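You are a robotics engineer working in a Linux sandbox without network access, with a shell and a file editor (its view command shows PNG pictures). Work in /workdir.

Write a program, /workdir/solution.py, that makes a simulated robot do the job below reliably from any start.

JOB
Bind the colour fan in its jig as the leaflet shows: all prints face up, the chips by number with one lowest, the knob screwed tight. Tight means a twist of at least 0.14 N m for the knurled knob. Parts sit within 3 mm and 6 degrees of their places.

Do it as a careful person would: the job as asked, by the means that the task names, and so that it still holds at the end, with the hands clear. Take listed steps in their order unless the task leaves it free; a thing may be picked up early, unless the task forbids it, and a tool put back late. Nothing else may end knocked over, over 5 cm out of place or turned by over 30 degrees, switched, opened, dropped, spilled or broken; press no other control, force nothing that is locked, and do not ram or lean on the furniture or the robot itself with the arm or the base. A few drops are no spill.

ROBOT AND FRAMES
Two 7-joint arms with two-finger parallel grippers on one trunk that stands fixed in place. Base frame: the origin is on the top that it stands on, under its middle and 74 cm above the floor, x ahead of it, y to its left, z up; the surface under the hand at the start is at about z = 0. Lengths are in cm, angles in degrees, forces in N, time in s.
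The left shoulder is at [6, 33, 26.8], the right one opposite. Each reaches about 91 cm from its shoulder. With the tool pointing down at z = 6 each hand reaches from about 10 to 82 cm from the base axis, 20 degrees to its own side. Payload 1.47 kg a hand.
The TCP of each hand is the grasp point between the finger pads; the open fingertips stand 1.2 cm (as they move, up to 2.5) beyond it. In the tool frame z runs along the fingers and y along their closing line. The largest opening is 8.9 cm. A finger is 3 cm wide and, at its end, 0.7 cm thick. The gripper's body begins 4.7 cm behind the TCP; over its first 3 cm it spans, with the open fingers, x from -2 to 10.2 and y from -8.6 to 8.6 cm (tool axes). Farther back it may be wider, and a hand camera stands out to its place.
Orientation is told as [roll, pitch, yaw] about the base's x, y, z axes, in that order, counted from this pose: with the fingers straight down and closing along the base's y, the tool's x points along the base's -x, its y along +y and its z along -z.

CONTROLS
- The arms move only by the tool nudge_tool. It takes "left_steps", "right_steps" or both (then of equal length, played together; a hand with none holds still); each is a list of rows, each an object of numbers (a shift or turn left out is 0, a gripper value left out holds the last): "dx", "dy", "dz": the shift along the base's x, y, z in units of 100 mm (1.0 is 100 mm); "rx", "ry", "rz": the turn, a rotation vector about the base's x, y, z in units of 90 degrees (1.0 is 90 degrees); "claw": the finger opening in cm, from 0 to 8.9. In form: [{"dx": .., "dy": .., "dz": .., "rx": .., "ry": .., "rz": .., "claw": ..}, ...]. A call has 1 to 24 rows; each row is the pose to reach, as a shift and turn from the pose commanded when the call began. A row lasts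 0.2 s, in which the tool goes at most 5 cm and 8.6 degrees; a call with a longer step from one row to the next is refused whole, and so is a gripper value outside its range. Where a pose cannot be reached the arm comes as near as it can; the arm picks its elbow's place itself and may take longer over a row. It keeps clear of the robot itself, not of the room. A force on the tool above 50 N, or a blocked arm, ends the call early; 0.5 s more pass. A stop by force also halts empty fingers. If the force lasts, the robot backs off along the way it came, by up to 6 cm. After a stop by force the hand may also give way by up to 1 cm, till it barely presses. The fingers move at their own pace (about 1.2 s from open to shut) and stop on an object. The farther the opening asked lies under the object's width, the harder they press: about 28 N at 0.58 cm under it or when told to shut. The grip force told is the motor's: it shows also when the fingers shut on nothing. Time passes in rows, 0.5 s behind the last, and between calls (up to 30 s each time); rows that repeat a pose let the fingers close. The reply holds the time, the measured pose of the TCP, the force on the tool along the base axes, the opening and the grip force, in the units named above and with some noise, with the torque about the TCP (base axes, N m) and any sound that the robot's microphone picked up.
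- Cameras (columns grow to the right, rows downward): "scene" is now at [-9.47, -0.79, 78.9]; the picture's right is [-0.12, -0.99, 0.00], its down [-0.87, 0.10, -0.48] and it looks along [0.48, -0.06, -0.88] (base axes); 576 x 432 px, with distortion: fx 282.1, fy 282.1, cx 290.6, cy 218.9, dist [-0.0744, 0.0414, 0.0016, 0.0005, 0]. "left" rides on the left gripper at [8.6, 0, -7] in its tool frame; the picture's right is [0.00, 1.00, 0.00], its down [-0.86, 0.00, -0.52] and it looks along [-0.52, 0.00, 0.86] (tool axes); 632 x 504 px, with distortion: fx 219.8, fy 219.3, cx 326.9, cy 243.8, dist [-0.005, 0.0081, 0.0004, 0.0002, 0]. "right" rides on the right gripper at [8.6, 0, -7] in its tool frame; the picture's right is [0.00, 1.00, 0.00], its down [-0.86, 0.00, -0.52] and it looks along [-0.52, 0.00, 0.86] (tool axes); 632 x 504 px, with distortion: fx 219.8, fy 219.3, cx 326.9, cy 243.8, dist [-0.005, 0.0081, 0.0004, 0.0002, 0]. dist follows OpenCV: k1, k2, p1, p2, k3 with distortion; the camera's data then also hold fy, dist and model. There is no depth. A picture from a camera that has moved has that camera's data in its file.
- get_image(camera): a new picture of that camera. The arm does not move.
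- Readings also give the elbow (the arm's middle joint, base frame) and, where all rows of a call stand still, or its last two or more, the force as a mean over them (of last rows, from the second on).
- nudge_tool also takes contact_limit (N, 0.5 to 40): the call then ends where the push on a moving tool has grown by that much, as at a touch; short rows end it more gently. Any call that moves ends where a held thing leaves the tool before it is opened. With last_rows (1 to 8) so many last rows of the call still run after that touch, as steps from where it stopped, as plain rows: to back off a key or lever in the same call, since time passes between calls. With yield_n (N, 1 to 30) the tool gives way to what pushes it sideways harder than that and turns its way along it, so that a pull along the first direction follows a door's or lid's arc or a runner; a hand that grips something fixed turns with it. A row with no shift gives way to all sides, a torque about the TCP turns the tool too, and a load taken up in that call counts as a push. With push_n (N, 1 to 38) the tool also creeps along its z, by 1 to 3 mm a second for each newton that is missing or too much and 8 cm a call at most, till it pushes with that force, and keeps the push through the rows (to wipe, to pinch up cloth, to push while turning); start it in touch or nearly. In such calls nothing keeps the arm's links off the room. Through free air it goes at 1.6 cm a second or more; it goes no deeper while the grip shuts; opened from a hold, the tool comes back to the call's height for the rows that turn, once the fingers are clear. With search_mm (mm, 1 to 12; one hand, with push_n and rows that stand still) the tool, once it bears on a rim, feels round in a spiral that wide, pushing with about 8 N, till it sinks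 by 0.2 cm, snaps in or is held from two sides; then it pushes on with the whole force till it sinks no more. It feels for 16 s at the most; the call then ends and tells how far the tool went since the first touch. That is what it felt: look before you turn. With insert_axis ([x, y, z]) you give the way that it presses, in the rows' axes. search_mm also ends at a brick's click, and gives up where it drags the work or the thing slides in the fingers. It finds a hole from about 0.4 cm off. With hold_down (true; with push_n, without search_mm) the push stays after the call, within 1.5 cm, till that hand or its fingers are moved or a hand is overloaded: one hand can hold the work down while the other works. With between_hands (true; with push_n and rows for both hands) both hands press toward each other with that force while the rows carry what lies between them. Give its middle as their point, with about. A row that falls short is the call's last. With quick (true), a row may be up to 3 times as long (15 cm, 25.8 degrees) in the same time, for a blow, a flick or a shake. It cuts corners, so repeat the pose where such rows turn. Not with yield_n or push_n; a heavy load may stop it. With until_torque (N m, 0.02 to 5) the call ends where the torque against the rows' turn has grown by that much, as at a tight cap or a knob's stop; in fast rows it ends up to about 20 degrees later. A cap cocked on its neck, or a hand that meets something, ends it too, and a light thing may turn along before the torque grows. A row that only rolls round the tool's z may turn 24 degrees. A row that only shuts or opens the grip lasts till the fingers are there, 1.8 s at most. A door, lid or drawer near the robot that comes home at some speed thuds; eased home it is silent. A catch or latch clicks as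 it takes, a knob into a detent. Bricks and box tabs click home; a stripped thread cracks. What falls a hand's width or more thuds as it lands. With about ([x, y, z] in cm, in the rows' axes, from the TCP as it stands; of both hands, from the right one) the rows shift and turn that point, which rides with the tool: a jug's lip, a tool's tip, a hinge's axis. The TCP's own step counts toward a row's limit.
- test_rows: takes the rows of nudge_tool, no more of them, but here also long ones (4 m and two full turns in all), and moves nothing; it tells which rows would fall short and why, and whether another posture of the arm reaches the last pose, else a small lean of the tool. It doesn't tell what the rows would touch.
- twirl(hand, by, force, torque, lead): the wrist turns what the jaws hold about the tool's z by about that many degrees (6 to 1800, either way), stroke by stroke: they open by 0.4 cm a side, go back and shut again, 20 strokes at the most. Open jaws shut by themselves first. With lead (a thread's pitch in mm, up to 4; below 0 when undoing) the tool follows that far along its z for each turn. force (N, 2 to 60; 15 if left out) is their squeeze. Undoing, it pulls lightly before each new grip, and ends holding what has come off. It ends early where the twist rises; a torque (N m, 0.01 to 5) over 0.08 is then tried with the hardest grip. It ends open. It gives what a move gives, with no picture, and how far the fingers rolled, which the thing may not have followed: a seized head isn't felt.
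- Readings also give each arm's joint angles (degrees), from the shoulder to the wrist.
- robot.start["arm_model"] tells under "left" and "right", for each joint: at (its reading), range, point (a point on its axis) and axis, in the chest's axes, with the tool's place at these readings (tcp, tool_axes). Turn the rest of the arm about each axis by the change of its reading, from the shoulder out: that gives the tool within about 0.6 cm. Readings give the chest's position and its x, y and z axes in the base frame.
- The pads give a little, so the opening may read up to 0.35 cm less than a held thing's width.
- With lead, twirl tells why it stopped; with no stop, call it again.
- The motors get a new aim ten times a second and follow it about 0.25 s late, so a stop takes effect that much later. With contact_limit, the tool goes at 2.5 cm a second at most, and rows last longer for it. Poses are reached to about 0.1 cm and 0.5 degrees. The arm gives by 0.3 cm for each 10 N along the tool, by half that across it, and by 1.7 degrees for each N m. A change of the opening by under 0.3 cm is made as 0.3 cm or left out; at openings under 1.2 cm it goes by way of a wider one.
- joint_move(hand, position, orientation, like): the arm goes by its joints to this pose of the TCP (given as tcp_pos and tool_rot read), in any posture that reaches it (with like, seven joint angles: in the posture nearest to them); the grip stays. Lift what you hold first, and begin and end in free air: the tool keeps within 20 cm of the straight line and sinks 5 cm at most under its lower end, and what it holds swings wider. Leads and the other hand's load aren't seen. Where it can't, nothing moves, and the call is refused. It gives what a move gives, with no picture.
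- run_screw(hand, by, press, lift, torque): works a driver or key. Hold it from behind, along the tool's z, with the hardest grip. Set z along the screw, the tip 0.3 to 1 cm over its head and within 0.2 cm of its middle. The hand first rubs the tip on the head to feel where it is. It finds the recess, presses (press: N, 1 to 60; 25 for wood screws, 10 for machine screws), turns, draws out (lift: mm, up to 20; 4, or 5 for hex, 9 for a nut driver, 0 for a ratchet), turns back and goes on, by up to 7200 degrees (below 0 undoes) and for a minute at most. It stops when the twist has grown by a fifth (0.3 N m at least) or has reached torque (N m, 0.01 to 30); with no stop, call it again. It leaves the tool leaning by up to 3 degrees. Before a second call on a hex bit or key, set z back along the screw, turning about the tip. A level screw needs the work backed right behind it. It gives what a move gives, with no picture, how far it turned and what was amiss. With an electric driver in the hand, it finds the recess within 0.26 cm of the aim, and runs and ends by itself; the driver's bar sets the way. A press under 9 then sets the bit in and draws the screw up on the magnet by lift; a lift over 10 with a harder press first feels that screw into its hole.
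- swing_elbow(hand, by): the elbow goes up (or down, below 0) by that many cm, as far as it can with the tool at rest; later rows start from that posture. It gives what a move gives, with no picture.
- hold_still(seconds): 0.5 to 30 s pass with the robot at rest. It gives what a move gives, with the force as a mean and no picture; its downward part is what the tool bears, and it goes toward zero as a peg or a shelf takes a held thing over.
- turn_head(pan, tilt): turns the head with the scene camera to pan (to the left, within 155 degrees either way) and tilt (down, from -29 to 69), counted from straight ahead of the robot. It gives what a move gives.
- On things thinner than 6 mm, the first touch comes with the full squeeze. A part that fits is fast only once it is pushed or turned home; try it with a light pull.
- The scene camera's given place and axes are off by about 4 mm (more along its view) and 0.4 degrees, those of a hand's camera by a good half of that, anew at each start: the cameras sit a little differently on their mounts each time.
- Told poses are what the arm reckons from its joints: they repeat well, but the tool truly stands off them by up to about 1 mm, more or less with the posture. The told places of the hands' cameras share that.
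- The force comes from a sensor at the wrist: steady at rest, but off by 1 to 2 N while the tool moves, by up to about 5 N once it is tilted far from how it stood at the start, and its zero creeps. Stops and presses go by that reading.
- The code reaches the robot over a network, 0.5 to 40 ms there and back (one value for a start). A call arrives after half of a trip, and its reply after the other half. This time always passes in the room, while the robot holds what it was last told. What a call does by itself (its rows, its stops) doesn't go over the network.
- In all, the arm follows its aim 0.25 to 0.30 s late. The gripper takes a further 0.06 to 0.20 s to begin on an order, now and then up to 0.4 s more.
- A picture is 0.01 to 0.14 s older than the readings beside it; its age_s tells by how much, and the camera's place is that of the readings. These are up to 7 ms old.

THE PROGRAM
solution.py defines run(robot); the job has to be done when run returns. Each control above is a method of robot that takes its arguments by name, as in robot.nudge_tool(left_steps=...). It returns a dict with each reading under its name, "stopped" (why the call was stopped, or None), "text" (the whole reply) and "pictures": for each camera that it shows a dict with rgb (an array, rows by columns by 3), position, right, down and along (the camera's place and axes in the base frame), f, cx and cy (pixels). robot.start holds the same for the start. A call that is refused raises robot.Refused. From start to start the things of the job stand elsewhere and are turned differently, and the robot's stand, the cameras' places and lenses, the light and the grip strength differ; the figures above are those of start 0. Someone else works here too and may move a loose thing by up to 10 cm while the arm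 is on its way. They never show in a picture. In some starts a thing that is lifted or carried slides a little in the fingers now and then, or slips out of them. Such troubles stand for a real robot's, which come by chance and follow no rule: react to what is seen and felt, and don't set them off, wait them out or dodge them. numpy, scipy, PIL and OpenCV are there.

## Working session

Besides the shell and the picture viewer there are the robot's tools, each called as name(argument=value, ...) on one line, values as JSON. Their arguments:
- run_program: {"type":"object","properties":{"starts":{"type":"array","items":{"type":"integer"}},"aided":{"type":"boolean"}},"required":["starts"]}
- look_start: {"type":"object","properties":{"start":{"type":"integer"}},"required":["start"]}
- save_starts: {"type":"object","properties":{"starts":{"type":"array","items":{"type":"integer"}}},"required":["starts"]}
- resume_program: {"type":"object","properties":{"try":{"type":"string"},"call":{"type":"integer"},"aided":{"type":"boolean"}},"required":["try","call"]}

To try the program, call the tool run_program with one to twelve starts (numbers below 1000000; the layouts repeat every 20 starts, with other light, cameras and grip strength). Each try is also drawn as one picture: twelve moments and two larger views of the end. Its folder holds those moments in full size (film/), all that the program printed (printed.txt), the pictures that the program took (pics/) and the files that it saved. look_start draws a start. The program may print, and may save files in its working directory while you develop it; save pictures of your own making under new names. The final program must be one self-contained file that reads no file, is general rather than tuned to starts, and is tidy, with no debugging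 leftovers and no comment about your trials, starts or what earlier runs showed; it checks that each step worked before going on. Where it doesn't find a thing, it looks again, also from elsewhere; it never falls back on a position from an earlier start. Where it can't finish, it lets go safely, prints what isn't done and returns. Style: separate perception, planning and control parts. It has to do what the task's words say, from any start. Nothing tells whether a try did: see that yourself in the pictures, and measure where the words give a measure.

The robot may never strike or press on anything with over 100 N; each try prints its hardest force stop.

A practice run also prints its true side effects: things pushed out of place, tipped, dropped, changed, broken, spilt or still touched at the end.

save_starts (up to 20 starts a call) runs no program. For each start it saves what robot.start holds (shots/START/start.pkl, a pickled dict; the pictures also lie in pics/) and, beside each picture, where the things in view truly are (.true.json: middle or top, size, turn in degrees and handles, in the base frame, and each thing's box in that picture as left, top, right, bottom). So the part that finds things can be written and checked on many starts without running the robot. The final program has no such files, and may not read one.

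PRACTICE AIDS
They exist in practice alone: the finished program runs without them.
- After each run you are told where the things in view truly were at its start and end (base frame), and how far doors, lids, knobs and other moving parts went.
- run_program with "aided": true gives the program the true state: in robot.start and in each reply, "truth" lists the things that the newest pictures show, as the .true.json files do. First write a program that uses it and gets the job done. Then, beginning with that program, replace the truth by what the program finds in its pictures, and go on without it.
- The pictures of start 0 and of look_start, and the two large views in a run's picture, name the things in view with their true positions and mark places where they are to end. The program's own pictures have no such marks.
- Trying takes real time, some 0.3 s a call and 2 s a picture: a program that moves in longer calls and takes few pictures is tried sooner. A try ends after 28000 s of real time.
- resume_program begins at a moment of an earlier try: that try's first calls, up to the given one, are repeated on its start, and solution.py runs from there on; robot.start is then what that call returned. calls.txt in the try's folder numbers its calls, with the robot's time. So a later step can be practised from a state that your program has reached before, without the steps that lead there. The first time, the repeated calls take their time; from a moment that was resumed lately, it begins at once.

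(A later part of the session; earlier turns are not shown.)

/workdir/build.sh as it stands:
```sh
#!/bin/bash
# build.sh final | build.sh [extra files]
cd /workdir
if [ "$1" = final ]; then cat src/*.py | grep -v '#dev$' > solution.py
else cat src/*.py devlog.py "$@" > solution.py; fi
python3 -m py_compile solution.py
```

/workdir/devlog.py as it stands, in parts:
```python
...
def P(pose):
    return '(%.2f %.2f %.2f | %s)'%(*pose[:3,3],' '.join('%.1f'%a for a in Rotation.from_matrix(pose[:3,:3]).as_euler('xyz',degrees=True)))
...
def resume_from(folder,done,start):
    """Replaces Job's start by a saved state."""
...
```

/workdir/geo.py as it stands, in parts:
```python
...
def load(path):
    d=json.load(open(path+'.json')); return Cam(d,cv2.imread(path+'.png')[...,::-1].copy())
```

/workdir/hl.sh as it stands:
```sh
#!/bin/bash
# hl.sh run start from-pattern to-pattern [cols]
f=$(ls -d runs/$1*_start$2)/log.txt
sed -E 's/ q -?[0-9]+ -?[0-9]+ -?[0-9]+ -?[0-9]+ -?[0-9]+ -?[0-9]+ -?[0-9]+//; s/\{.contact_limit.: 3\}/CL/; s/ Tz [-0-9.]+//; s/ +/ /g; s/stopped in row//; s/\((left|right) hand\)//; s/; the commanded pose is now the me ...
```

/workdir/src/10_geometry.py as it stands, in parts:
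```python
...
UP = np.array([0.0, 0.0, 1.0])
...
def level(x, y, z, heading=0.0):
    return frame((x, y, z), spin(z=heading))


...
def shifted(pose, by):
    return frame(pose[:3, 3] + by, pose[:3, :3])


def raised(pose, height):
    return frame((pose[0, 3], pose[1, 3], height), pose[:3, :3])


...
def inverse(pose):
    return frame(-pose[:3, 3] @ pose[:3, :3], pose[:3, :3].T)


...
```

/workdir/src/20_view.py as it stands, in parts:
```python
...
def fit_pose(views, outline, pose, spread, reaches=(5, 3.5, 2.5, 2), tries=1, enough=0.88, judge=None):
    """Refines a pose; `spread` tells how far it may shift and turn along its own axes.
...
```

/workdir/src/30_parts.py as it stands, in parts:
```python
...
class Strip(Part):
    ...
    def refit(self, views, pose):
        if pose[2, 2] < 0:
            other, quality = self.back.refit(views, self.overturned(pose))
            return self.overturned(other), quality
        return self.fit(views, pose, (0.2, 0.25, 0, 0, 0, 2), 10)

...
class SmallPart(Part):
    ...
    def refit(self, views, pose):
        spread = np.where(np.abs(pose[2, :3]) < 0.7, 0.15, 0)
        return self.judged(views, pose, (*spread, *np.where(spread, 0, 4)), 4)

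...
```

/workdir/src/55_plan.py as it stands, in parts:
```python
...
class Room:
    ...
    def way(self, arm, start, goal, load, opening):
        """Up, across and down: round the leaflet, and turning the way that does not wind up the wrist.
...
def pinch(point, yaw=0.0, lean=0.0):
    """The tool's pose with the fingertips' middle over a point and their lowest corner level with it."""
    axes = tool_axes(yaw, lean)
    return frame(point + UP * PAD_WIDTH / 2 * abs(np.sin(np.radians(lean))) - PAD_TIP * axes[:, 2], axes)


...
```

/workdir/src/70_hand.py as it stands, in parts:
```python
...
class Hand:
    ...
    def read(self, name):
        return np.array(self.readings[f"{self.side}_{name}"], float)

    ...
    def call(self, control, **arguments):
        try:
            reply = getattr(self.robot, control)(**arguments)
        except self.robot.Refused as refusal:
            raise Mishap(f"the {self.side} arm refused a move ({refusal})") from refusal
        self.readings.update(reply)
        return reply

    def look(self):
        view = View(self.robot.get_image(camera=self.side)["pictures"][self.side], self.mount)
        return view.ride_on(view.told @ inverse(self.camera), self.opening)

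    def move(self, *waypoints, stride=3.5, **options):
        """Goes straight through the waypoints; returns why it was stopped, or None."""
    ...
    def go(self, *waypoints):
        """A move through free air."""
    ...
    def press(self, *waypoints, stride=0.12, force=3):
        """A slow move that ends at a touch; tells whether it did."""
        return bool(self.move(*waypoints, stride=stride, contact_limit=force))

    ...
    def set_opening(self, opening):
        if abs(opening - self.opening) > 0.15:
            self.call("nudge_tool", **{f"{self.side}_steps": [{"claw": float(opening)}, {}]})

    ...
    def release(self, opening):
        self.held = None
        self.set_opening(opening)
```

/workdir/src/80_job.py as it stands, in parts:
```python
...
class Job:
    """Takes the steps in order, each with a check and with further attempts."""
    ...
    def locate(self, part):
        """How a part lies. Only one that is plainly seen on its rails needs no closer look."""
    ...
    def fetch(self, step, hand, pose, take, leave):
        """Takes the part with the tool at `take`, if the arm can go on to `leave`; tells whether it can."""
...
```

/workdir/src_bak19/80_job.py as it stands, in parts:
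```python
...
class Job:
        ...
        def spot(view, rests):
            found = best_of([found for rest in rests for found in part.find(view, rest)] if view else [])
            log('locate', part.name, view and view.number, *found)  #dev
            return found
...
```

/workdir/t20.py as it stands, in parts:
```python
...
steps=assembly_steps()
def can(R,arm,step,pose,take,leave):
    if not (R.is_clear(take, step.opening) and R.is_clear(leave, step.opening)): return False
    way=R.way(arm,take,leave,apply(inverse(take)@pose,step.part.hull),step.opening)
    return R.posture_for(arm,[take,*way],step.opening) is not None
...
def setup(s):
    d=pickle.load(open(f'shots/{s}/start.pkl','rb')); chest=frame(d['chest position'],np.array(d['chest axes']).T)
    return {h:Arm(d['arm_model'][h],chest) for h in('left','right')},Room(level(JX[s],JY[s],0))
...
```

```bash
cd /workdir; ./hl.sh 020 15 "===== back" "===== chip 1" 190 | head -60;  ./hl.sh 020 19 "===== chip 8" "xx" 190 | head -42
```

```text
========= back cover
locate back cover 11 (32.35 -2.41 2.30 | 0.0 0.0 89.1) 0.46
locate back cover 11 (32.44 -1.49 1.50 | 0.0 0.0 89.3) 0.54
locate back cover 11 (22.82 3.58 0.30 | 0.0 0.0 -179.8) 0.52
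 #69 r nudge t 88.4 21.83 -0.94 13.96 | 0.3 -0.8 179.9 F -0.1 -0.2 -0.2 gap 2.97 0.0 
 #70 r joint t 90.5 32.47 -1.53 14.47 | 0.0 0.0 -115.2 F -0.4 -0.4 -0.1 gap 2.97 0.0 
 #71 look right v018 
 #72 r joint t 94.0 32.45 -1.47 14.51 | -0.2 -0.1 105.1 F -0.2 -0.3 -0.1 gap 2.97 0.0 
 #73 look right v019 
 #74 r joint t 96.2 32.48 -1.49 14.49 | -0.2 -0.1 174.9 F -0.3 -0.2 -0.1 gap 2.97 0.0 
 #75 look right v020 
inspect back cover (32.44 -1.49 1.50 | 0.0 0.0 89.3) -> (32.36 -1.01 0.98 | -27.4 -4.3 89.4) 0.51
 #76 r joint t 103.3 23.03 -21.87 16.97 | 0.0 -0.1 180.0 F -0.2 -0.5 0.1 gap 2.97 0.0 
 #77 look right v021 
locate back cover 21 (24.70 -4.29 2.30 | 0.0 0.0 -179.2) 0.46
locate back cover 21 (24.23 2.14 1.50 | 0.0 0.0 -179.9) 0.49
locate back cover 21 (23.55 3.50 0.30 | 0.0 0.0 179.9) 0.61
 #78 r joint t 107.5 29.07 -31.9 16.03 | 0.0 -0.2 180.0 F -0.1 0.0 0.1 gap 2.97 0.0 
 #79 l joint t 110.8 23.59 3.5 14.0 | -0.1 0.0 -115.1 F 0.5 0.6 -0.2 gap 8.88 0.0 
 #80 l nudge t 111.8 23.44 3.51 13.25 | -0.1 0.0 -115.1 F 0.0 0.1 0.0 gap 8.88 0.0 
 #81 look left v022 
 #82 l nudge t 112.8 23.5 3.52 14.08 | -0.1 0.0 -115.1 F 0.2 0.3 0.1 gap 8.88 0.0 
 #83 l joint t 116.3 23.56 3.52 13.99 | 0.0 -0.1 104.9 F 0.2 0.4 -0.1 gap 8.88 0.1 
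 #84 l nudge t 117.2 23.59 3.5 13.33 | 0.0 -0.1 105.0 F 0.1 0.3 0.1 gap 8.88 0.0 
 #85 look left v023 
 #86 l nudge t 118.2 23.56 3.53 14.0 | -0.1 -0.1 105.0 F 0.3 0.2 -0.1 gap 8.88 0.0 
 #87 l joint t 120.4 23.57 3.52 13.97 | -0.1 -0.1 175.0 F -0.2 0.2 -0.1 gap 8.88 0.0 
 #88 l nudge t 121.3 23.52 3.49 13.33 | -0.1 -0.1 174.9 F 0.1 0.4 0.0 gap 8.88 0.1 
 #89 look left v024 
inspect back cover (23.55 3.50 0.30 | 0.0 0.0 179.9) -> (24.02 2.74 1.14 | -0.5 1.3 -179.8) 0.55
 #90 l nudge t 128.3 23.52 3.46 13.98 | -0.1 0.0 174.9 F 0.1 0.2 0.0 gap 8.88 0.0 
 #91 l joint t 129.9 22.96 20.11 16.96 | -0.1 0.1 179.8 F 0.4 0.2 0.3 gap 8.88 0.1 
 #92 look left v025 
locate back cover 25 (34.36 31.71 2.30 | 0.0 0.0 0.5) 0.54
locate back cover 25 (33.12 32.18 1.50 | 0.0 0.0 0.5) 0.41
locate back cover 25 (33.85 32.90 0.30 | 0.0 0.0 0.7) 0.3
 #93 l joint t 134.0 34.41 31.74 15.31 | 0.2 -0.1 -115.1 F 0.2 0.7 0.0 gap 8.88 0.1 
 #94 look left v026 
 #95 l joint t 137.5 34.38 31.71 15.28 | 0.0 0.1 105.1 F 0.0 0.5 0.1 gap 8.88 0.1 
 #96 look left v027 
 #97 l joint t 139.7 34.38 31.73 15.31 | -0.1 0.1 175.0 F 0.1 0.2 0.1 gap 8.88 0.0 
 #98 look left v028 
inspect back cover (34.36 31.71 2.30 | 0.0 0.0 0.5) -> (35.47 31.75 2.29 | 1.5 0.3 0.5) 0.94
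fetch left (35.47 31.75 2.29 | 1.5 0.3 0.5) take (35.98 31.70 4.45 | -178.5 0.3 0.5) leave (26.28 -0.86 5.07 | 180.0 0.0 0.1)
 #99 l nudge t 141.7 34.36 31.73 15.28 | -0.1 0.0 175.0 F 0.0 0.2 0.1 gap 5.08 0.1 
 #100 l joint t 142.6 35.95 31.67 13.93 | -1.4 -0.4 -179.5 F 0.1 0.5 0.0 gap 5.08 0.0 
 #101 l nudge t 143.8 35.96 31.73 9.0 | -1.4 -0.4 -179.4 F 0.0 0.2 0.3 gap 5.08 0.0 
 #102 look left v029 
confirm back cover (35.47 31.75 2.29 | 1.5 0.3 0.5) -> (35.43 31.79 2.29 | 1.5 0.3 0.6) 0.93
 #103 l nudge t 144.8 35.98 31.76 6.05 | -1.8 -0.3 -179.8 F 0.2 0.4 0.2 gap 5.08 0.0 
 #104 l nudge CL t 147.4 35.91 31.74 4.24 | -1.8 -0.3 -179.3 F 0.1 0.2 0.2 gap 5.08 0.1 
 #105 l nudge t 148.3 35.96 31.66 4.46 | -1.3 -0.1 -179.3 F -0.1 0.1 0.0 gap 5.08 0.0 
 #106 l nudge t 150.2 36.09 31.77 4.68 | -1.4 -0.3 -179.3 F -0.1 0.1 1.0 gap 3.21 0.0 STOP  2 : the held thing left the tool 
 #107 l nudge t 151.5 36.09 31.77 4.68 | -1.4 -0.3 -179.3 F 0.1 0.3 0.2 gap 4.81 0.0 
MISHAP back cover the fingers did not get hold of it
 #108 l nudge t 152.9 36.07 31.78 13.96 | -1.4 -0.2 -179.3 F 0.1 0.3 0.0 gap 4.81 0.0 
 #109 l joint t 154.8 35.48 31.71 15.3 | 0.0 0.2 -114.9 F -0.2 0.2 0.0 gap 4.81 0.1 
 #110 look left v030 
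 #111 l joint t 158.3 35.51 31.72 15.28 | 0.0 0.2 105.0 F -0.1 0.0 0.1 gap 4.81 0.1 
 #112 look left v031 
========= chip 8
locate chip 8 21 (21.37 -13.64 2.24 | 0.0 0.0 2.1) 1.0
fetch right (21.37 -13.64 2.24 | 0.0 0.0 2.1) take (21.87 -13.62 4.32 | 180.0 0.0 2.1) leave (26.22 -0.97 6.90 | 180.0 0.0 0.1)
 #260 l nudge t 401.1 26.12 -1.09 14.11 | -0.3 0.4 179.9 F 0.1 0.0 0.2 gap 5.12 0.0 
 #261 l joint t 403.2 28.93 30.1 15.98 | -0.1 0.0 180.0 F 0.2 -0.1 0.1 gap 5.12 0.0 
 #262 r joint t 404.9 21.86 -13.66 13.99 | -0.1 0.1 -177.9 F -0.2 -0.2 -0.1 gap 5.12 0.0 
 #263 r nudge t 406.1 21.87 -13.58 8.83 | 0.1 -0.2 -177.9 F -0.5 0.1 0.1 gap 5.12 0.1 
 #264 look right v057 
confirm chip 8 (21.37 -13.64 2.24 | 0.0 0.0 2.1) -> (21.45 -13.71 2.24 | 0.0 0.0 2.2) 1.0
 #265 r nudge t 407.1 21.92 -13.74 5.93 | 0.1 0.2 -177.9 F -0.1 -0.2 -0.1 gap 5.12 0.1 
 #266 r nudge CL t 409.9 22.01 -13.63 4.1 | -0.2 -0.2 -177.4 F -0.2 0.0 0.0 gap 5.12 0.1 
 #267 r nudge t 410.9 21.96 -13.71 4.32 | 0.0 0.2 -177.9 F -0.1 0.2 -0.1 gap 5.12 0.0 
 #268 r nudge t 412.5 21.96 -13.71 4.31 | 0.0 0.2 -177.9 F -0.2 0.1 0.0 gap 3.6 19.4 
 #269 r nudge t 414.7 26.23 -0.92 9.94 | 0.3 0.1 -180.0 F -0.4 0.0 0.0 gap 3.6 19.4 
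 #270 look right v058 
gauge (0.00 0.03 -0.03 | 0.0 0.7 -0.0) 0.0
MISHAP chip 8 it is not seen in the fingers
 #271 r nudge t 416.9 21.87 -13.79 5.28 | -0.2 0.4 -178.1 F -0.3 -0.1 0.0 gap 3.6 19.3 
 #272 r nudge CL t 419.7 21.99 -13.63 4.34 | -0.2 0.3 -178.1 F -0.1 -0.1 0.7 gap 3.6 19.6 STOP  11 : TOUCH 
 #273 r nudge t 421.1 21.99 -13.62 4.34 | 0.3 0.1 -178.1 F -0.4 0.0 0.2 gap 4.8 0.0 
 #274 r nudge t 422.4 21.96 -13.67 14.03 | 0.2 0.1 -178.1 F -0.3 -0.1 -0.1 gap 4.8 0.2 
 #275 r joint t 424.4 21.43 -13.7 14.98 | 0.0 0.1 -115.0 F 0.0 0.1 -0.3 gap 4.8 0.1 
 #276 look right v059 
 #277 r joint t 428.0 21.44 -13.69 15.02 | -0.1 0.0 104.9 F -0.5 -0.1 0.0 gap 4.8 0.1 
 #278 look right v060 
 #279 r joint t 430.2 21.43 -13.68 15.0 | 0.0 0.0 174.9 F -0.2 0.0 -0.1 gap 4.8 0.1 
 #280 look right v061 
inspect chip 8 (21.45 -13.71 2.00 | 0.0 0.0 2.2) -> (21.46 -13.63 2.30 | 0.8 0.4 2.0) 1.0
fetch right (21.45 -13.63 2.24 | 0.0 0.0 2.0) take (20.75 -13.66 4.32 | 180.0 0.0 2.0) leave (25.02 -0.97 6.90 | 180.0 0.0 0.1)
 #281 r nudge t 431.2 21.44 -13.68 14.99 | 0.0 0.0 175.0 F -0.4 0.0 -0.1 gap 5.12 0.0 
 #282 r joint t 432.2 20.73 -13.65 14.02 | 0.0 0.0 -178.2 F 0.0 0.1 0.0 gap 5.12 0.0 
 #283 r nudge t 433.3 20.76 -13.64 8.82 | 0.0 0.0 -177.7 F -0.3 -0.2 0.0 gap 5.12 0.0 
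 #284 look right v062 
confirm chip 8 (21.45 -13.63 2.24 | 0.0 0.0 2.0) -> (21.47 -13.63 2.24 | 0.0 0.0 2.0) 1.0
 #285 r nudge t 434.4 20.76 -13.71 5.91 | 0.0 0.0 -177.7 F -0.3 0.0 0.1 gap 5.12 0.1 
 #286 r nudge CL t 437.0 20.81 -13.64 4.11 | 0.0 0.0 -178.2 F -0.2 0.2 0.2 gap 5.12 0.0 
 #287 r nudge t 437.9 20.82 -13.63 4.31 | -0.1 0.0 -178.2 F -0.1 0.1 0.0 gap 5.12 0.0 
 #288 r nudge t 439.5 20.82 -13.63 4.31 | -0.1 0.0 -178.2 F -0.1 0.0 0.2 gap 3.6 18.8 
 #289 r nudge t 441.7 24.96 -1.01 9.92 | -0.1 0.2 -179.9 F -0.2 0.1 0.0 gap 3.6 18.9 
 #290 look right v063 
gauge (0.01 0.03 -0.01 | 0.2 0.9 -0.0) 0.0
MISHAP chip 8 it is not seen in the fingers
```

```bash
cd /workdir; ./hl.sh 020 18 "===== chip 7" "===== chip 8" 170 | grep -v -E 'look (left|right)|joint' | awk '/^(fetch|confirm|MISHAP|inspect|drag|gauge|insert|check)/{print;next} /CL|STOP|push|gap 3\./{print}' | cut -c1-150
```

```text
fetch left (35.08 36.78 2.24 | 0.0 0.0 -11.2) take (35.57 36.68 4.32 | 180.0 0.0 -11.2) leave (26.04 9.05 6.66 | 180.0 0.0 0.1)
confirm chip 7 (35.08 36.78 2.24 | 0.0 0.0 -11.2) -> (35.01 36.75 2.24 | 0.0 0.0 -11.2) 0.91
 #242 l nudge CL t 374.7 35.55 36.69 4.16 | -0.3 0.1 168.9 F 0.4 0.5 0.1 gap 5.11 0.0 
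 #244 l nudge t 377.9 35.47 36.63 4.39 | 0.1 -0.2 168.9 F 0.3 0.4 0.5 gap 3.59 16.3 
 #245 l nudge t 381.0 25.99 9.02 9.91 | 0.1 -0.1 179.9 F 0.3 0.4 0.4 gap 2.93 0.0 STOP  14 : the held thing left the tool 
MISHAP chip 7 it slipped out of the fingers
inspect chip 7 (25.54 9.05 3.98 | 0.0 0.0 0.1) -> (27.85 9.24 4.04 | 0.1 0.5 -3.0) 0.95
fetch right (27.84 9.24 3.98 | 0.0 0.0 -3.0) take (27.15 9.28 6.21 | 180.0 0.0 -3.0) leave (24.89 9.03 6.81 | 180.0 0.0 0.1)
confirm chip 7 (27.84 9.24 3.98 | 0.0 0.0 -3.0) -> (27.81 9.21 3.98 | 0.0 0.0 -3.0) 0.88
 #259 r nudge CL t 406.2 27.14 9.22 5.97 | -0.2 0.0 176.8 F 0.4 -0.1 0.1 gap 5.11 0.1 
 #261 r nudge t 408.6 27.16 9.35 6.43 | 0.5 0.0 177.3 F 0.0 -0.1 3.6 gap 3.12 0.1 
MISHAP chip 7 the fingers did not get hold of it
inspect chip 7 (27.84 9.24 3.98 | 0.0 0.0 -3.0) -> (27.59 8.78 4.02 | 0.1 0.5 5.9) 0.96
fetch right (27.59 8.77 3.98 | 0.0 0.0 6.0) take (26.89 8.70 6.21 | 180.0 0.0 6.0) leave (24.89 9.03 6.81 | 180.0 0.0 0.1)
confirm chip 7 (27.59 8.77 3.98 | 0.0 0.0 6.0) -> (27.55 8.77 3.98 | 0.0 0.0 5.9) 0.89
 #275 r nudge CL t 426.0 26.85 8.74 6.01 | -0.1 0.1 -174.2 F 0.5 -0.1 0.1 gap 5.11 0.0 
 #277 r nudge t 429.0 26.84 8.69 6.21 | -0.1 0.1 -174.2 F 0.5 -0.3 0.1 gap 3.59 15.6 
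 #278 r nudge t 430.1 26.39 8.81 10.26 | -0.1 -0.1 -175.7 F 0.9 -0.1 0.1 gap 3.12 0.2 STOP  3 : the held thing left the tool 
MISHAP chip 7 it slipped out of the fingers
inspect chip 7 (27.43 8.80 2.00 | 0.0 0.1 5.5) -> (28.01 9.30 4.06 | -1.0 0.5 -6.9) 0.93
fetch right (28.01 9.30 3.98 | 0.0 0.0 -6.9) take (27.31 9.39 6.21 | 180.0 0.0 -6.9) leave (24.89 9.03 6.81 | 180.0 0.0 0.1)
confirm chip 7 (28.01 9.30 3.98 | 0.0 0.0 -6.9) -> (27.97 9.29 3.98 | 0.0 0.0 -7.0) 0.91
 #292 r nudge CL t 451.9 27.27 9.39 5.98 | 0.2 0.2 173.1 F 0.4 -0.3 0.0 gap 5.11 0.0 
 #294 r nudge t 456.4 27.35 9.35 6.47 | -0.1 0.0 173.0 F 0.2 0.0 0.7 gap 3.12 0.3 STOP  2 : the held thing left the tool 
MISHAP chip 7 the fingers did not get hold of it
inspect chip 7 (28.01 9.30 3.98 | 0.0 0.0 -6.9) -> (27.90 9.17 4.03 | -0.0 0.6 -4.0) 0.96
fetch right (27.89 9.16 3.98 | 0.0 0.0 -4.0) take (27.19 9.21 6.21 | 180.0 0.0 -4.0) leave (24.89 9.03 6.81 | 180.0 0.0 0.1)
confirm chip 7 (27.89 9.16 3.98 | 0.0 0.0 -4.0) -> (27.86 9.16 3.98 | 0.0 0.0 -4.0) 0.9
 #308 r nudge CL t 473.9 27.12 9.14 6.05 | 0.0 0.0 176.0 F 0.2 -0.3 -0.1 gap 5.11 0.1 
 #310 r nudge t 477.0 27.22 9.31 6.47 | -0.2 0.1 175.5 F 0.7 0.1 2.4 gap 3.12 0.1 
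MISHAP chip 7 the fingers did not get hold of it
inspect chip 7 (27.89 9.16 3.98 | 0.0 0.0 -4.0) -> (27.52 8.89 4.04 | -0.6 0.4 3.7) 0.94
fetch right (27.51 8.89 3.98 | 0.0 0.0 3.7) take (26.81 8.85 6.21 | 180.0 0.0 3.7) leave (24.89 9.03 6.81 | 180.0 0.0 0.1)
confirm chip 7 (27.51 8.89 3.98 | 0.0 0.0 3.7) -> (27.51 8.86 3.98 | 0.0 0.0 3.7) 0.86
 #324 r nudge CL t 494.7 26.78 8.81 6.05 | -0.1 0.0 -175.9 F 0.3 -0.1 0.0 gap 5.11 0.0 
 #326 r nudge t 497.5 26.83 8.83 6.46 | -0.2 0.0 -176.5 F 0.4 -0.3 0.0 gap 3.15 0.0 STOP  1 : the held thing left the tool 
MISHAP chip 7 the fingers did not get hold of it
inspect chip 7 (27.51 8.89 3.98 | 0.0 0.0 3.7) -> (27.65 9.05 4.03 | 0.1 0.4 0.3) 0.96
drag right (27.64 9.05 6.48 | 180.0 0.0 90.3) [0.01, -3.0, -0.0]
 #338 r nudge CL t 515.7 27.64 9.1 6.43 | 0.2 0.2 -89.7 F 0.4 0.1 0.2 gap 0.0 22.0 STOP  6 : TOUCH 
 #339 r nudge {'push_n': 4.0} t 518.6 27.69 6.2 6.4 | 0.3 0.4 -89.7 F -0.4 1.8 3.3 gap 0.0 22.1 
inspect chip 7 (27.65 6.05 2.00 | 0.0 0.0 0.3) -> (27.62 8.91 4.05 | 0.0 0.3 1.9) 0.94
fetch right (27.62 8.92 3.98 | 0.0 0.0 1.8) take (26.92 8.89 6.21 | 180.0 0.0 1.8) leave (24.89 9.03 6.81 | 180.0 0.0 0.1)
confirm chip 7 (27.62 8.92 3.98 | 0.0 0.0 1.8) -> (27.61 8.89 3.98 | 0.0 0.0 1.7) 0.87
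 #353 r nudge CL t 541.1 26.86 8.87 6.03 | -0.1 0.0 -178.4 F 0.3 -0.2 -0.2 gap 5.11 0.0 
 #355 r nudge t 543.8 26.91 9.1 6.5 | 0.1 0.0 -178.1 F 0.4 -0.1 -0.4 gap 3.19 0.1 STOP  2 : the held thing left the tool 
MISHAP chip 7 the fingers did not get hold of it
inspect chip 7 (27.62 8.92 3.98 | 0.0 0.0 1.8) -> (27.56 8.85 4.02 | -0.4 0.5 4.9) 0.94
fetch right (27.55 8.85 3.98 | 0.0 0.0 4.9) take (26.85 8.79 6.21 | 180.0 0.0 4.9) leave (24.89 9.03 6.81 | 180.0 0.0 0.1)
confirm chip 7 (27.55 8.85 3.98 | 0.0 0.0 4.9) -> (27.52 8.81 3.98 | 0.0 0.0 4.9) 0.87
 #369 r nudge CL t 561.3 26.82 8.74 6.01 | 0.1 0.1 -175.2 F 0.7 -0.5 -0.3 gap 5.07 0.0 
 #371 r nudge t 564.5 26.89 8.86 6.47 | -0.3 -0.1 -174.9 F 0.4 -0.6 0.8 gap 3.15 0.5 STOP  2 : the held thing left the tool 
MISHAP chip 7 the fingers did not get hold of it
inspect chip 7 (27.55 8.85 3.98 | 0.0 0.0 4.9) -> (27.52 9.17 4.01 | 0.1 0.5 -0.6) 0.95
fetch right (27.52 9.17 3.98 | 0.0 0.0 -0.6) take (26.82 9.18 6.21 | 180.0 0.0 -0.6) leave (24.89 9.03 6.81 | 180.0 0.0 0.1)
confirm chip 7 (27.52 9.17 3.98 | 0.0 0.0 -0.6) -> (27.50 9.16 3.98 | 0.0 0.0 -0.7) 0.88
 #385 r nudge CL t 581.9 26.81 9.23 5.99 | -0.1 0.0 179.3 F 0.4 -0.3 0.0 gap 5.04 0.1 
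 #387 r nudge t 585.1 26.82 9.29 6.44 | 0.3 -0.1 179.3 F 0.6 -0.5 3.0 gap 3.08 0.0 
MISHAP chip 7 the fingers did not get hold of it
inspect chip 7 (27.52 9.17 3.98 | 0.0 0.0 -0.6) -> (27.51 8.89 4.04 | 0.9 0.5 2.7) 0.94
drag right (27.50 8.90 6.48 | 180.0 0.0 92.7) [0.01, -2.5, -0.0]
 #399 r nudge CL t 603.4 27.51 8.99 6.43 | 0.1 0.0 -87.6 F 0.5 -0.3 0.2 gap 0.0 22.0 STOP  6 : TOUCH 
 #400 r nudge {'push_n': 4.0} t 606.0 27.51 6.56 6.4 | 0.2 0.4 -87.6 F -0.7 0.9 5.1 gap 0.0 22.1 
inspect chip 7 (27.50 6.40 2.00 | 0.0 0.0 2.7) -> (27.53 8.81 4.06 | -0.1 0.3 4.5) 0.94
fetch right (27.52 8.82 3.98 | 0.0 0.0 4.6) take (26.82 8.77 6.21 | 180.0 0.0 4.6) leave (24.89 9.03 6.81 | 180.0 0.0 0.1)
confirm chip 7 (27.52 8.82 3.98 | 0.0 0.0 4.6) -> (27.49 8.80 3.98 | 0.0 0.0 4.4) 0.88
 #414 r nudge CL t 627.6 26.78 8.73 6.02 | 0.0 0.1 -175.5 F 0.1 -0.3 -0.2 gap 5.07 0.1 
 #416 r nudge t 630.5 26.85 8.75 6.19 | 0.0 0.1 -175.5 F 0.3 -0.1 -0.3 gap 3.59 16.3 
 #417 r nudge t 632.3 24.9 9.01 10.02 | 0.0 -0.1 180.0 F 0.3 -0.2 -0.3 gap 3.59 16.4 
gauge (0.06 0.02 0.06 | 0.1 0.4 0.3) 0.94
 #419 r nudge t 633.4 24.89 9.04 9.74 | 0.0 0.6 180.0 F 0.2 -0.2 -0.3 gap 3.59 16.1 
 #420 r nudge CL t 637.4 24.85 9.02 8.09 | 0.0 0.6 180.0 F 0.6 -0.1 -0.6 gap 3.59 16.3 
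 #421 r nudge CL t 639.3 24.81 9.02 6.3 | 0.0 0.6 180.0 F 0.4 0.0 -0.5 gap 3.59 16.2 
insert underside 3.91 short -0.06 (-0.05 0.00 4.15 | 0.1 -0.1 0.1)
check (-0.08 -0.03 0.01 | 0.0 1.0 -0.0) 0.91
```

```bash
cd /workdir; ./hl.sh 020 12 "===== chip 3" "===== chip 8" 170 | grep -v -E 'look (left|right)|joint' | awk '/^(fetch|confirm|MISHAP|inspect|drag|gauge|insert|check)/{print;next} /CL|STOP|push|gap 3\./{print}' | cut -c1-150 | tail -n +24
```

```text
 #206 r nudge t 300.8 37.96 -24.62 4.28 | -0.4 0.1 -178.9 F 0.2 0.3 0.1 gap 3.6 16.0 
 #207 r nudge t 303.8 27.35 -6.03 9.92 | -0.1 0.3 -180.0 F 0.3 0.2 0.1 gap 3.6 16.4 
gauge (-0.04 0.00 -0.03 | 0.1 0.5 0.0) 0.0
MISHAP chip 3 it is not seen in the fingers
 #209 r nudge t 306.8 37.96 -24.67 5.29 | -0.5 -0.1 -178.9 F 0.2 0.0 -0.2 gap 3.6 16.0 
 #210 r nudge CL t 309.4 38.06 -24.67 4.29 | -0.4 -0.1 -178.9 F 0.0 0.0 0.2 gap 3.6 15.8 STOP  11 : TOUCH 
inspect chip 3 (36.33 -24.69 2.00 | 0.0 0.0 1.2) -> (36.46 -24.71 2.28 | -1.4 0.3 1.2) 0.99
fetch right (36.46 -24.71 2.24 | 0.0 0.0 1.2) take (36.96 -24.70 4.32 | 180.0 0.0 1.2) leave (26.24 -6.00 5.70 | 180.0 0.0 -0.1)
confirm chip 3 (36.46 -24.71 2.24 | 0.0 0.0 1.2) -> (36.44 -24.70 2.24 | 0.0 0.0 1.1) 1.0
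 #224 r nudge CL t 326.4 36.97 -24.7 4.17 | -0.4 0.2 -179.1 F 0.3 -0.1 -0.2 gap 5.12 0.2 
 #226 r nudge t 329.4 36.96 -24.69 4.38 | 0.1 0.1 -178.5 F 0.2 0.0 0.2 gap 3.6 15.7 
 #227 r nudge t 331.8 27.54 -8.28 10.2 | 0.3 -0.1 -179.6 F 0.1 0.0 0.0 gap 2.96 0.1 STOP  10 : the held thing left the tool 
MISHAP chip 3 it slipped out of the fingers
inspect chip 3 (28.44 -10.78 2.00 | -0.2 0.2 0.2) -> (28.76 -10.63 1.27 | -0.5 0.4 3.2) 0.99
drag right (28.75 -10.63 3.74 | 180.0 0.0 93.2) [-6.0, 0.01, -0.0]
 #239 r nudge CL t 350.7 28.75 -10.6 3.71 | 0.0 0.0 -86.8 F 0.0 -0.1 0.7 gap 0.0 21.7 STOP  6 : TOUCH 
 #240 r nudge {'push_n': 4.0} t 355.8 22.79 -10.64 3.69 | 0.0 0.0 -86.7 F 1.2 -0.7 3.4 gap 0.0 22.0 
inspect chip 3 (22.75 -10.62 2.00 | 0.0 0.0 3.2) -> (25.13 -10.34 1.29 | -0.1 0.3 -1.1) 0.97
drag right (25.12 -10.33 3.74 | 180.0 0.0 88.8) [-6.0, 0.01, -0.0]
 #253 r nudge CL t 379.1 25.1 -10.34 3.69 | 0.1 0.4 -91.1 F 0.0 -0.2 0.7 gap 0.0 22.0 STOP  5 : TOUCH 
 #254 r nudge {'push_n': 4.0} t 384.3 19.13 -10.3 3.66 | 0.1 0.3 -91.1 F 1.3 0.1 3.7 gap 0.0 21.6 
inspect chip 3 (19.12 -10.32 2.00 | 0.0 0.0 -1.2) -> (19.56 -10.14 1.26 | -0.4 0.3 -1.7) 1.0
fetch right (19.56 -10.14 1.24 | 0.0 0.0 -1.7) take (17.56 -10.08 3.47 | 180.0 0.0 -1.7) leave (38.52 -7.95 2.50 | 180.0 0.0 90.0)
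confirm chip 3 (19.56 -10.14 1.24 | 0.0 0.0 -1.7) -> (19.57 -10.15 1.24 | 0.0 0.0 -1.7) 1.0
 #268 r nudge CL t 402.0 17.59 -10.02 3.29 | 0.1 0.2 178.3 F 0.2 -0.3 0.7 gap 5.12 0.0 STOP  11 : TOUCH 
MISHAP chip 3 the fingers did not get hold of it
inspect chip 3 (19.56 -10.14 1.24 | 0.0 0.0 -1.7) -> (19.59 -10.51 1.26 | -0.8 0.3 -0.4) 1.0
fetch right (19.58 -10.52 1.24 | 0.0 0.0 -0.4) take (17.58 -10.50 3.47 | 180.0 0.0 -0.4) leave (38.52 -7.95 2.50 | 180.0 0.0 90.0)
confirm chip 3 (19.58 -10.52 1.24 | 0.0 0.0 -0.4) -> (19.60 -10.52 1.24 | 0.0 0.0 -0.5) 1.0
 #284 r nudge CL t 422.6 17.61 -10.48 3.3 | 0.0 0.0 179.5 F 0.2 0.0 0.0 gap 5.08 0.1 
 #286 r nudge t 425.3 17.66 -10.39 3.7 | 0.2 0.1 179.5 F 0.1 0.2 0.3 gap 3.16 0.1 STOP  2 : the held thing left the tool 
MISHAP chip 3 the fingers did not get hold of it
inspect chip 3 (19.58 -10.52 1.24 | 0.0 0.0 -0.4) -> (19.55 -10.73 1.26 | -0.3 0.1 3.1) 1.0
fetch right (19.55 -10.73 1.24 | 0.0 0.0 3.1) take (18.85 -10.77 3.47 | 180.0 0.0 3.1) leave (25.04 -6.00 5.85 | 180.0 0.0 -0.1)
confirm chip 3 (19.55 -10.73 1.24 | 0.0 0.0 3.1) -> (19.53 -10.73 1.24 | 0.0 0.0 3.0) 1.0
 #300 r nudge CL t 442.3 18.87 -10.71 3.3 | 0.2 0.0 -176.9 F 0.5 -0.2 0.7 gap 5.08 0.2 
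 #302 r nudge t 445.1 18.9 -10.71 3.7 | -0.3 0.1 -176.8 F -0.4 -0.5 6.2 gap 3.16 0.0 
MISHAP chip 3 the fingers did not get hold of it
inspect chip 3 (19.55 -10.73 1.24 | 0.0 0.0 3.1) -> (19.59 -10.74 1.27 | -1.0 0.2 3.1) 1.0
drag right (19.58 -10.75 3.74 | 180.0 0.0 93.1) [-0.0, -2.5, -0.0]
 #314 r nudge CL t 463.4 19.62 -10.67 3.7 | 0.0 0.0 -86.9 F 0.4 0.0 1.0 gap 0.0 22.0 STOP  6 : TOUCH 
 #315 r nudge {'push_n': 4.0} t 465.9 19.61 -13.13 3.64 | 0.0 0.0 -87.0 F 0.6 0.0 2.6 gap 0.0 21.9 
inspect chip 3 (19.58 -13.25 2.00 | 0.0 0.0 3.1) -> (19.62 -13.05 0.85 | 17.5 -0.7 3.1) 0.94
drag left (19.59 -12.45 2.76 | 180.0 0.0 3.1) [0.05, -3.0, 0.0]
 #329 l nudge CL t 486.5 19.58 -12.49 3.54 | 0.0 0.0 -176.8 F 0.0 -0.2 0.9 gap 0.0 20.4 STOP  7 : TOUCH 
 #330 l nudge {'push_n': 4.0} t 489.4 19.61 -15.33 2.89 | -0.1 0.0 -176.8 F -1.1 6.4 4.9 gap 0.0 20.1 
inspect chip 3 (19.67 -16.05 2.00 | 17.5 -0.7 3.1) -> (19.62 -13.18 0.78 | 16.9 -0.2 1.6) 1.0
drag left (19.60 -12.58 2.75 | 180.0 0.0 1.6) [0.04, -3.0, 0.0]
 #345 l nudge CL t 518.1 19.68 -12.62 3.49 | 0.1 0.0 -178.5 F 0.2 0.4 0.4 gap 0.0 22.3 STOP  7 : TOUCH 
 #346 l nudge {'push_n': 4.0} t 521.0 19.63 -15.47 2.68 | -0.1 0.0 -178.4 F -0.9 5.5 4.7 gap 0.0 22.2 
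inspect chip 3 (19.66 -16.18 2.00 | 16.9 -0.2 1.6) -> (19.59 -14.38 0.29 | -1.0 0.2 0.2) 1.0
fetch left (19.58 -14.38 0.24 | 0.0 0.0 0.2) take (18.23 -14.39 2.77 | 180.0 -15.0 0.2) leave (24.42 -5.93 6.15 | 180.0 -15.0 -0.1)
confirm chip 3 (19.58 -14.38 0.24 | 0.0 0.0 0.2) -> (19.65 -14.32 0.24 | 0.0 0.0 0.1) 0.99
 #362 l nudge CL t 547.6 18.37 -14.29 4.22 | -0.1 15.3 179.9 F -0.3 1.6 0.3 gap 5.04 0.1 STOP  3 : TOUCH 
MISHAP chip 3 something is in the way of the fingers
inspect chip 3 (19.58 -14.38 0.24 | 0.0 0.0 0.2) -> (19.58 -14.39 0.26 | -0.5 0.2 0.2) 0.99
fetch left (19.58 -14.39 0.24 | 0.0 0.0 0.2) take (18.23 -14.40 2.77 | 180.0 -15.0 0.2) leave (24.42 -5.93 6.15 | 180.0 -15.0 -0.1)
confirm chip 3 (19.58 -14.39 0.24 | 0.0 0.0 0.2) -> (19.67 -14.31 0.24 | 0.0 0.0 0.2) 0.96
 #382 l nudge CL t 572.9 18.37 -14.32 4.23 | -0.1 15.0 -179.4 F 0.1 1.8 -0.6 gap 5.04 0.0 STOP  2 : TOUCH 
MISHAP chip 3 something is in the way of the fingers
inspect chip 3 (19.58 -14.39 0.24 | 0.0 0.0 0.2) -> (19.59 -14.38 0.25 | -1.0 0.3 0.2) 0.99
fetch left (19.58 -14.39 0.24 | 0.0 0.0 0.2) take (18.24 -14.39 2.77 | 180.0 -15.0 0.2) leave (24.42 -5.93 6.15 | 180.0 -15.0 -0.1)
confirm chip 3 (19.58 -14.39 0.24 | 0.0 0.0 0.2) -> (19.66 -14.32 0.24 | 0.0 0.0 0.2) 1.0
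 #402 l nudge CL t 599.0 18.35 -14.28 3.76 | 0.1 15.1 -179.6 F 0.1 1.6 1.0 gap 5.04 0.1 STOP  5 : TOUCH 
MISHAP chip 3 something is in the way of the fingers
inspect chip 3 (19.58 -14.39 0.24 | 0.0 0.0 0.2) -> (19.58 -14.41 0.25 | -0.2 0.2 0.3) 0.99
drag left (19.58 -14.41 2.74 | 180.0 0.0 -89.7) [6.0, -0.01, 0.0]
 #421 l nudge CL t 625.5 19.67 -14.37 2.71 | 0.0 -0.1 90.3 F -0.4 0.1 0.2 gap 0.0 22.3 STOP  5 : TOUCH 
 #422 l nudge {'push_n': 4.0} t 630.6 25.53 -14.33 2.66 | 0.1 -0.2 90.3 F -2.1 2.7 6.3 gap 0.0 21.8 
```

```bash
cd /workdir; python3 -c "
import pickle
print(pickle.load(open('runs/020_start12/ck00.pkl','rb'))['call'])"; sed -n 36,46p runs/020_start12/calls.txt | cut -c1-150; ./hl.sh 020 12 "CALIB left" "" | head -5
cat > expH.py <<'E'
resume_from('020_start12',0,12)
def _exp(self):
    step=self.steps[2]; hand=self.right; part=step.part
    pose=self.locate(part)
    grip=pinch((0.5,0,-0.42)); spot=hand.jig@level(12.0,-1,0.24,90)
    assert self.fetch(step,hand,pose,pose@grip,shifted(spot@grip,UP*0.3))
    hand.go(*self.way(step,hand,shifted(spot@grip,UP)))
    hand.press(shifted(spot@grip,-0.4*UP)); hand.release(5.1); hand.go(shifted(hand.pose,5*UP))
    pose=spot
    for rep in range(2):
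      for pre,claw,op in ((-5,3.15,5.1),(0,3.15,5.1),(5,3.15,5.1),(10,3.15,5.1),(20,3.15,5.1),(5,3.3,5.1),(5,3.45,5.1),(10,3.45,5.1),(10,0,5.1),(5,3.15,4.3),(10,3.15,4.3)):
        hand.set_opening(op)
        pose,q=part.refit([hand.look()],pose)
        tool=pose@pinch((0.5,0,-0.24))
        hand.go(shifted(tool,UP)); t=hand.press(shifted(tool,-0.6*UP),stride=0.15); z0=hand.pose[2,3]; f0=hand.read('force')[2]
        hand.move(shifted(hand.pose,-0.03*pre*UP)); z1=hand.pose[2,3]; f1=hand.read('force')[2]
        r=hand.call('nudge_tool',right_steps=[{'claw':claw},{}]); z2=hand.pose[2,3]; f2=hand.read('force')[2]; g2=hand.opening; ff=hand.read('finger_force')
        base=hand.pose
        hand.move(shifted(base,3*UP)); g3=hand.opening
        hand.move(shifted(base,(0,-8,8)),shifted(base,3*UP)); g4=hand.opening; f4=hand.read('finger_force')
        held=''
        if g4>3.5 and f4>3:
            exp=hand.pose@inverse(raised(base,z0+0.16))@pose
            p,q=fit_pose([hand.look()],part.outline,exp,(0.3,0.05,0.15,1,3,0.5),tries=5); held=P(inverse(exp)@p)
            hand.move(raised(base,z0+0.3))
        print(pre,claw,op,'touch',t,z0,f0,'pre',z1,f1,'shut',z2,f2,g2,ff,'lift',g3,g4,f4,held)
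        hand.set_opening(5.1); hand.go(raised(base,z0+5))
Job.run=_exp
Job.finish=lambda self:None
E
./build.sh expH.py
```

```text
37
36 46.4 s nudge_tool
37 46.4 s get_image
38 47.8 s nudge_tool
39 49.9 s joint_move
40 51.2 s joint_move
41 51.2 s get_image
42 54.2 s joint_move
43 55.1 s nudge_tool
44 55.1 s get_image
45 56.1 s nudge_tool
46 59.6 s joint_move
CALIB left (0.03 0.04 -0.47 | -0.0 0.1 -0.1) (26.02 -5.93 0.00 | 0.0 0.0 -0.1) 0.93
========= post
 #38 l nudge t 47.8 21.86 -5.84 14.03 | -0.1 -0.3 180.0 F 0.0 0.3 -0.2 gap 8.88 0.0 
 #39 l joint t 49.9 29.03 25.09 15.98 | 0.2 0.1 179.8 F 0.1 0.2 -0.2 gap 8.88 0.1 
 #40 r joint t 51.2 22.92 -26.94 16.96 | 0.2 0.0 179.9 F -0.1 -0.1 -0.3 gap 8.88 0.1 
```

resume_program(try="020_start12", call=37)

```text
start 12: the program ran to its end; ended at 52 s after 5 calls; force stops 0; side effects: none; picture: runs/021_start12/film.png
truly, at the start (base frame, cm): binding post middle [30.3, -37.7, 3.9], turned -166.0 degrees; back cover middle [37.8, 27.5, 2.2], turned -99.0 degrees; red chip middle [22.1, -25.2, 2.1], turned -88.0 degrees; orange chip middle [21.6, 16.8, 2.1], turned -99.0 degrees; yellow chip middle [36.3, -24.7, 2.1], turned -88.0 degrees; green chip middle [34.5, 8.0, 2.1], turned -99.0 degrees; teal chip middle [23.8, 29.8, 2.1], turned -99.0 degrees; blue chip middle [22.6, -38.3, 2.1], turned -88.0 degrees; purple chip middle [36.7, 21.0, 2.1], turned -99.0 degrees; pink chip middle [21.9, -18.6, 2.1], turned -88.0 degrees; brown chip middle [20.5, 10.3, 2.1], turned -99.0 degrees; grey chip middle [36.1, -18.1, 2.1], turned -88.0 degrees; silver chip middle [22.7, 23.3, 2.1], turned -99.0 degrees; white chip middle [35.6, 14.5, 2.1], turned -99.0 degrees; title cover middle [22.4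, -31.7, 2.2], turned -88.0 degrees; nylon washer middle [33.6, -31.6, 2.1], turned -88.0 degrees
truly, at the end (base frame, cm): binding post middle [30.3, -37.7, 3.9], turned -166.0 degrees; red chip middle [22.1, -25.2, 2.1], turned -88.0 degrees; orange chip middle [21.6, 16.8, 2.1], turned -99.0 degrees; yellow chip middle [36.3, -24.7, 2.1], turned -88.0 degrees; green chip middle [34.5, 8.0, 2.1], turned -99.0 degrees; teal chip middle [23.8, 29.8, 2.1], turned -99.0 degrees; blue chip middle [22.6, -38.3, 2.1], turned -88.0 degrees; purple chip middle [36.7, 21.0, 2.1], turned -99.0 degrees; pink chip middle [21.9, -18.6, 2.1], turned -88.0 degrees; brown chip middle [20.5, 10.3, 2.1], turned -99.0 degrees; grey chip middle [36.1, -18.1, 2.1], turned -88.0 degrees; silver chip middle [22.7, 23.3, 2.1], turned -99.0 degrees; white chip middle [35.6, 14.5, 2.1], turned -99.0 degrees; title cover middle [22.4, -31.7, 2.2], turned -88.0 degrees; nylon washer middle [33.6, -31.6, 2.1], turned -88.0 degrees; knurled knob middle [38.9, -43.0, 1.2], turned -176.0 degrees
Traceback (most recent call last):
  File "solution.py", line 1869, in run
    try: _run0(robot)
         ~~~~~^^^^^^^
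  File "solution.py", line 1825, in run
    job.run()
    ~~~~~~~^^
  File "solution.py", line 1893, in _exp
    assert self.fetch(step,hand,pose,pose@grip,shifted(spot@grip,UP*0.3))
           ~~~~~~~~~~^^^^^^^^^^^^^^^^^^^^^^^^^^^^^^^^^^^^^^^^^^^^^^^^^^^^
AssertionError

cpu 1 calls 5 looks 1
```

```bash
cd /workdir; sed -i 's/step=self.steps\[2\]/step=self.steps[4]/; s/level(12.0,-1,0.24,90)/level(11.5,-1,0.24,80)/; s/shifted(spot@grip,UP\*0.3))$/shifted(spot@grip,UP*0.5))/' expH.py; cat runs/021_start12/log.txt | cut -c1-150 | tail -4; python3 - <<'E'
from t20 import *
A,R=setup(12); st=steps[4]; grip=pinch((0.5,0,-0.42)); pose=level(36.3,-24.7,2.24,2)
for x in (11.5,12,12.5,13):
  print([can(R,A['right'],st,pose,pose@grip,shifted(R.jig@level(x,-1,0.24,a)@grip,UP*0.5)) for a in (80,90,-90)])
E
```

```text
  #3 l joint  t 50.8 28.99 25.1 15.95 | 0.0 0.2 179.9 F -0.2 -0.3 -0.3 Tz 0.0 gap 8.88 0.1 q -12 -51 31 164 26 65 -4   
  #4 r joint  t 52.1 22.92 -26.91 16.93 | 0.2 0.0 179.9 F -0.2 0.1 0.0 Tz 0.01 gap 8.88 0.1 q 20 -66 0 172 0 74 20   
  #5 look right v001 
locate chip 1 1 (22.19 -25.13 2.24 | 0.0 0.0 1.9) 0.97
[True, True, True]
[True, True, True]
[True, True, True]
[True, True, True]
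```

```bash
cd /workdir; ./build.sh expH.py
```

```text
(no output)
```

resume_program(try="020_start12", call=37)

```text
start 12: the program ran to its end; ended at 352 s after 243 calls; force stops 0; side effects: none; picture: runs/022_start12/film.png
truly, at the start (base frame, cm): binding post middle [30.3, -37.7, 3.9], turned -166.0 degrees; back cover middle [37.8, 27.5, 2.2], turned -99.0 degrees; red chip middle [22.1, -25.2, 2.1], turned -88.0 degrees; orange chip middle [21.6, 16.8, 2.1], turned -99.0 degrees; yellow chip middle [36.3, -24.7, 2.1], turned -88.0 degrees; green chip middle [34.5, 8.0, 2.1], turned -99.0 degrees; teal chip middle [23.8, 29.8, 2.1], turned -99.0 degrees; blue chip middle [22.6, -38.3, 2.1], turned -88.0 degrees; purple chip middle [36.7, 21.0, 2.1], turned -99.0 degrees; pink chip middle [21.9, -18.6, 2.1], turned -88.0 degrees; brown chip middle [20.5, 10.3, 2.1], turned -99.0 degrees; grey chip middle [36.1, -18.1, 2.1], turned -88.0 degrees; silver chip middle [22.7, 23.3, 2.1], turned -99.0 degrees; white chip middle [35.6, 14.5, 2.1], turned -99.0 degrees; title cover middle [22.4, -31.7, 2.2], turned -88.0 degrees; nylon washer middle [33.6, -31.6, 2.1], turned -88.0 degrees
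truly, at the end (base frame, cm): binding post middle [30.3, -37.7, 3.9], turned -166.0 degrees; back cover middle [37.8, 27.5, 2.2], turned -99.0 degrees; red chip middle [22.1, -25.2, 2.1], turned -88.0 degrees; orange chip middle [21.6, 16.8, 2.1], turned -99.0 degrees; yellow chip middle [36.7, -13.2, 1.5], turned -9.0 degrees; green chip middle [34.5, 8.0, 2.1], turned -99.0 degrees; teal chip middle [23.8, 29.8, 2.1], turned -99.0 degrees; blue chip middle [22.6, -38.3, 2.1], turned -88.0 degrees; purple chip middle [36.7, 21.0, 2.1], turned -99.0 degrees; pink chip middle [21.9, -18.6, 2.1], turned -88.0 degrees; brown chip middle [20.5, 10.3, 2.1], turned -99.0 degrees; grey chip middle [35.9, -18.3, 2.1], turned -88.0 degrees; silver chip middle [22.7, 23.3, 2.1], turned -99.0 degrees; white chip middle [35.6, 14.5, 2.1], turned -99.0 degrees; title cover middle [22.4, -31.7, 2.2], turned -88.0 degrees; nylon washer middle [33.6, -31.6, 2.1], turned -88.0 degrees
-5 3.15 5.1 touch True 2.31 0.4 pre 2.44 -0.2 shut 2.49 0.3 3.6 15.9 lift 3.6 3.6 16.5 (-0.01 -0.09 -0.01 | -0.1 0.8 -0.1)
0 3.15 5.1 touch True 2.28 0.1 pre 2.28 0.0 shut 2.46 4.4 3.6 16.6 lift 3.6 3.6 16.0 (-0.01 -0.07 -0.03 | -0.1 0.9 0.0)
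5 3.15 5.1 touch True 2.28 0.8 pre 2.28 2.5 shut 2.49 6.7 3.6 16.2 lift 3.6 2.92 0.0 
10 3.15 5.1 touch True 2.64 0.0 pre 2.56 3.9 shut 2.73 5.1 3.24 1.6 lift 3.16 3.16 0.1 
20 3.15 5.1 touch True 2.31 0.7 pre 2.22 12.9 shut 2.52 3.9 2.8 0.0 lift 3.08 3.12 0.0 
5 3.3 5.1 touch True 2.54 0.8 pre 2.41 -0.1 shut 2.52 2.1 3.32 0.7 lift 3.28 3.32 0.0 
5 3.45 5.1 touch True 2.3 0.7 pre 2.3 2.8 shut 2.46 7.3 3.48 1.5 lift 3.44 3.44 0.2 
10 3.45 5.1 touch True 2.28 0.5 pre 2.26 6.7 shut 2.45 12.2 3.56 4.6 lift 3.48 3.48 0.1 
10 0 5.1 touch True 2.33 0.4 pre 2.31 6.2 shut 2.45 11.0 0.0 20.4 lift 0.0 0.0 19.8 
5 3.15 4.3 touch True 2.59 0.1 pre 2.48 -0.3 shut 2.51 0.8 3.12 0.3 lift 3.08 3.08 0.0 
10 3.15 4.3 touch True 2.4 -0.1 pre 2.39 7.6 shut 2.51 10.2 2.84 3.2 lift 3.12 3.12 0.1 
-5 3.15 5.1 touch True 2.3 0.7 pre 2.34 -1.3 shut 2.5 1.6 3.2 0.6 lift 3.16 3.16 0.0 
0 3.15 5.1 touch True 2.52 0.7 pre 2.52 0.5 shut 2.51 0.4 3.16 0.1 lift 3.16 3.16 0.0 
5 3.15 5.1 touch True 2.54 0.3 pre 2.53 2.6 shut 2.52 4.5 3.2 0.1 lift 3.2 3.2 0.1 
10 3.15 5.1 touch True 2.28 0.7 pre 2.27 7.5 shut 2.49 0.7 3.12 0.0 lift 3.12 3.12 0.0 
20 3.15 5.1 touch True 2.48 0.5 pre 2.42 14.2 shut 2.49 16.0 3.64 16.7 lift 3.64 3.64 16.6 (0.29 0.04 -0.08 | -0.0 -3.3 0.1)
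5 3.3 5.1 touch True 2.49 0.3 pre 2.49 2.7 shut 2.51 3.5 3.6 17.9 lift 3.6 3.6 18.3 (-0.54 -0.00 0.19 | 0.6 -8.2 0.1)
5 3.45 5.1 touch True 2.49 0.6 pre 2.49 2.7 shut 2.47 2.6 3.64 18.1 lift 3.64 3.64 18.0 (0.15 0.01 -0.14 | -0.0 -1.0 -0.1)
10 3.45 5.1 touch True 2.29 0.8 pre 2.28 8.1 shut 2.47 13.0 3.6 17.3 lift 3.6 3.6 16.1 (-0.15 -0.01 0.03 | 0.0 -0.1 -0.3)
10 0 5.1 touch True 2.29 0.8 pre 2.26 5.7 shut 2.48 13.8 3.6 28.0 lift 3.6 3.6 27.7 (0.08 0.02 -0.09 | -0.6 -3.3 0.7)
5 3.15 4.3 touch True 2.41 0.6 pre 2.4 3.2 shut 2.49 5.0 3.6 18.5 lift 3.6 3.6 18.1 (-0.02 -0.05 -0.01 | 0.4 -1.8 0.2)
10 3.15 4.3 touch True 2.42 1.6 pre 2.4 8.5 shut 2.47 12.4 3.64 18.7 lift 3.64 3.64 18.8 (-0.39 0.08 0.18 | -0.6 0.2 -0.3)
The fan is bound and the knob is tight.
cpu 11 calls 243 looks 35
```

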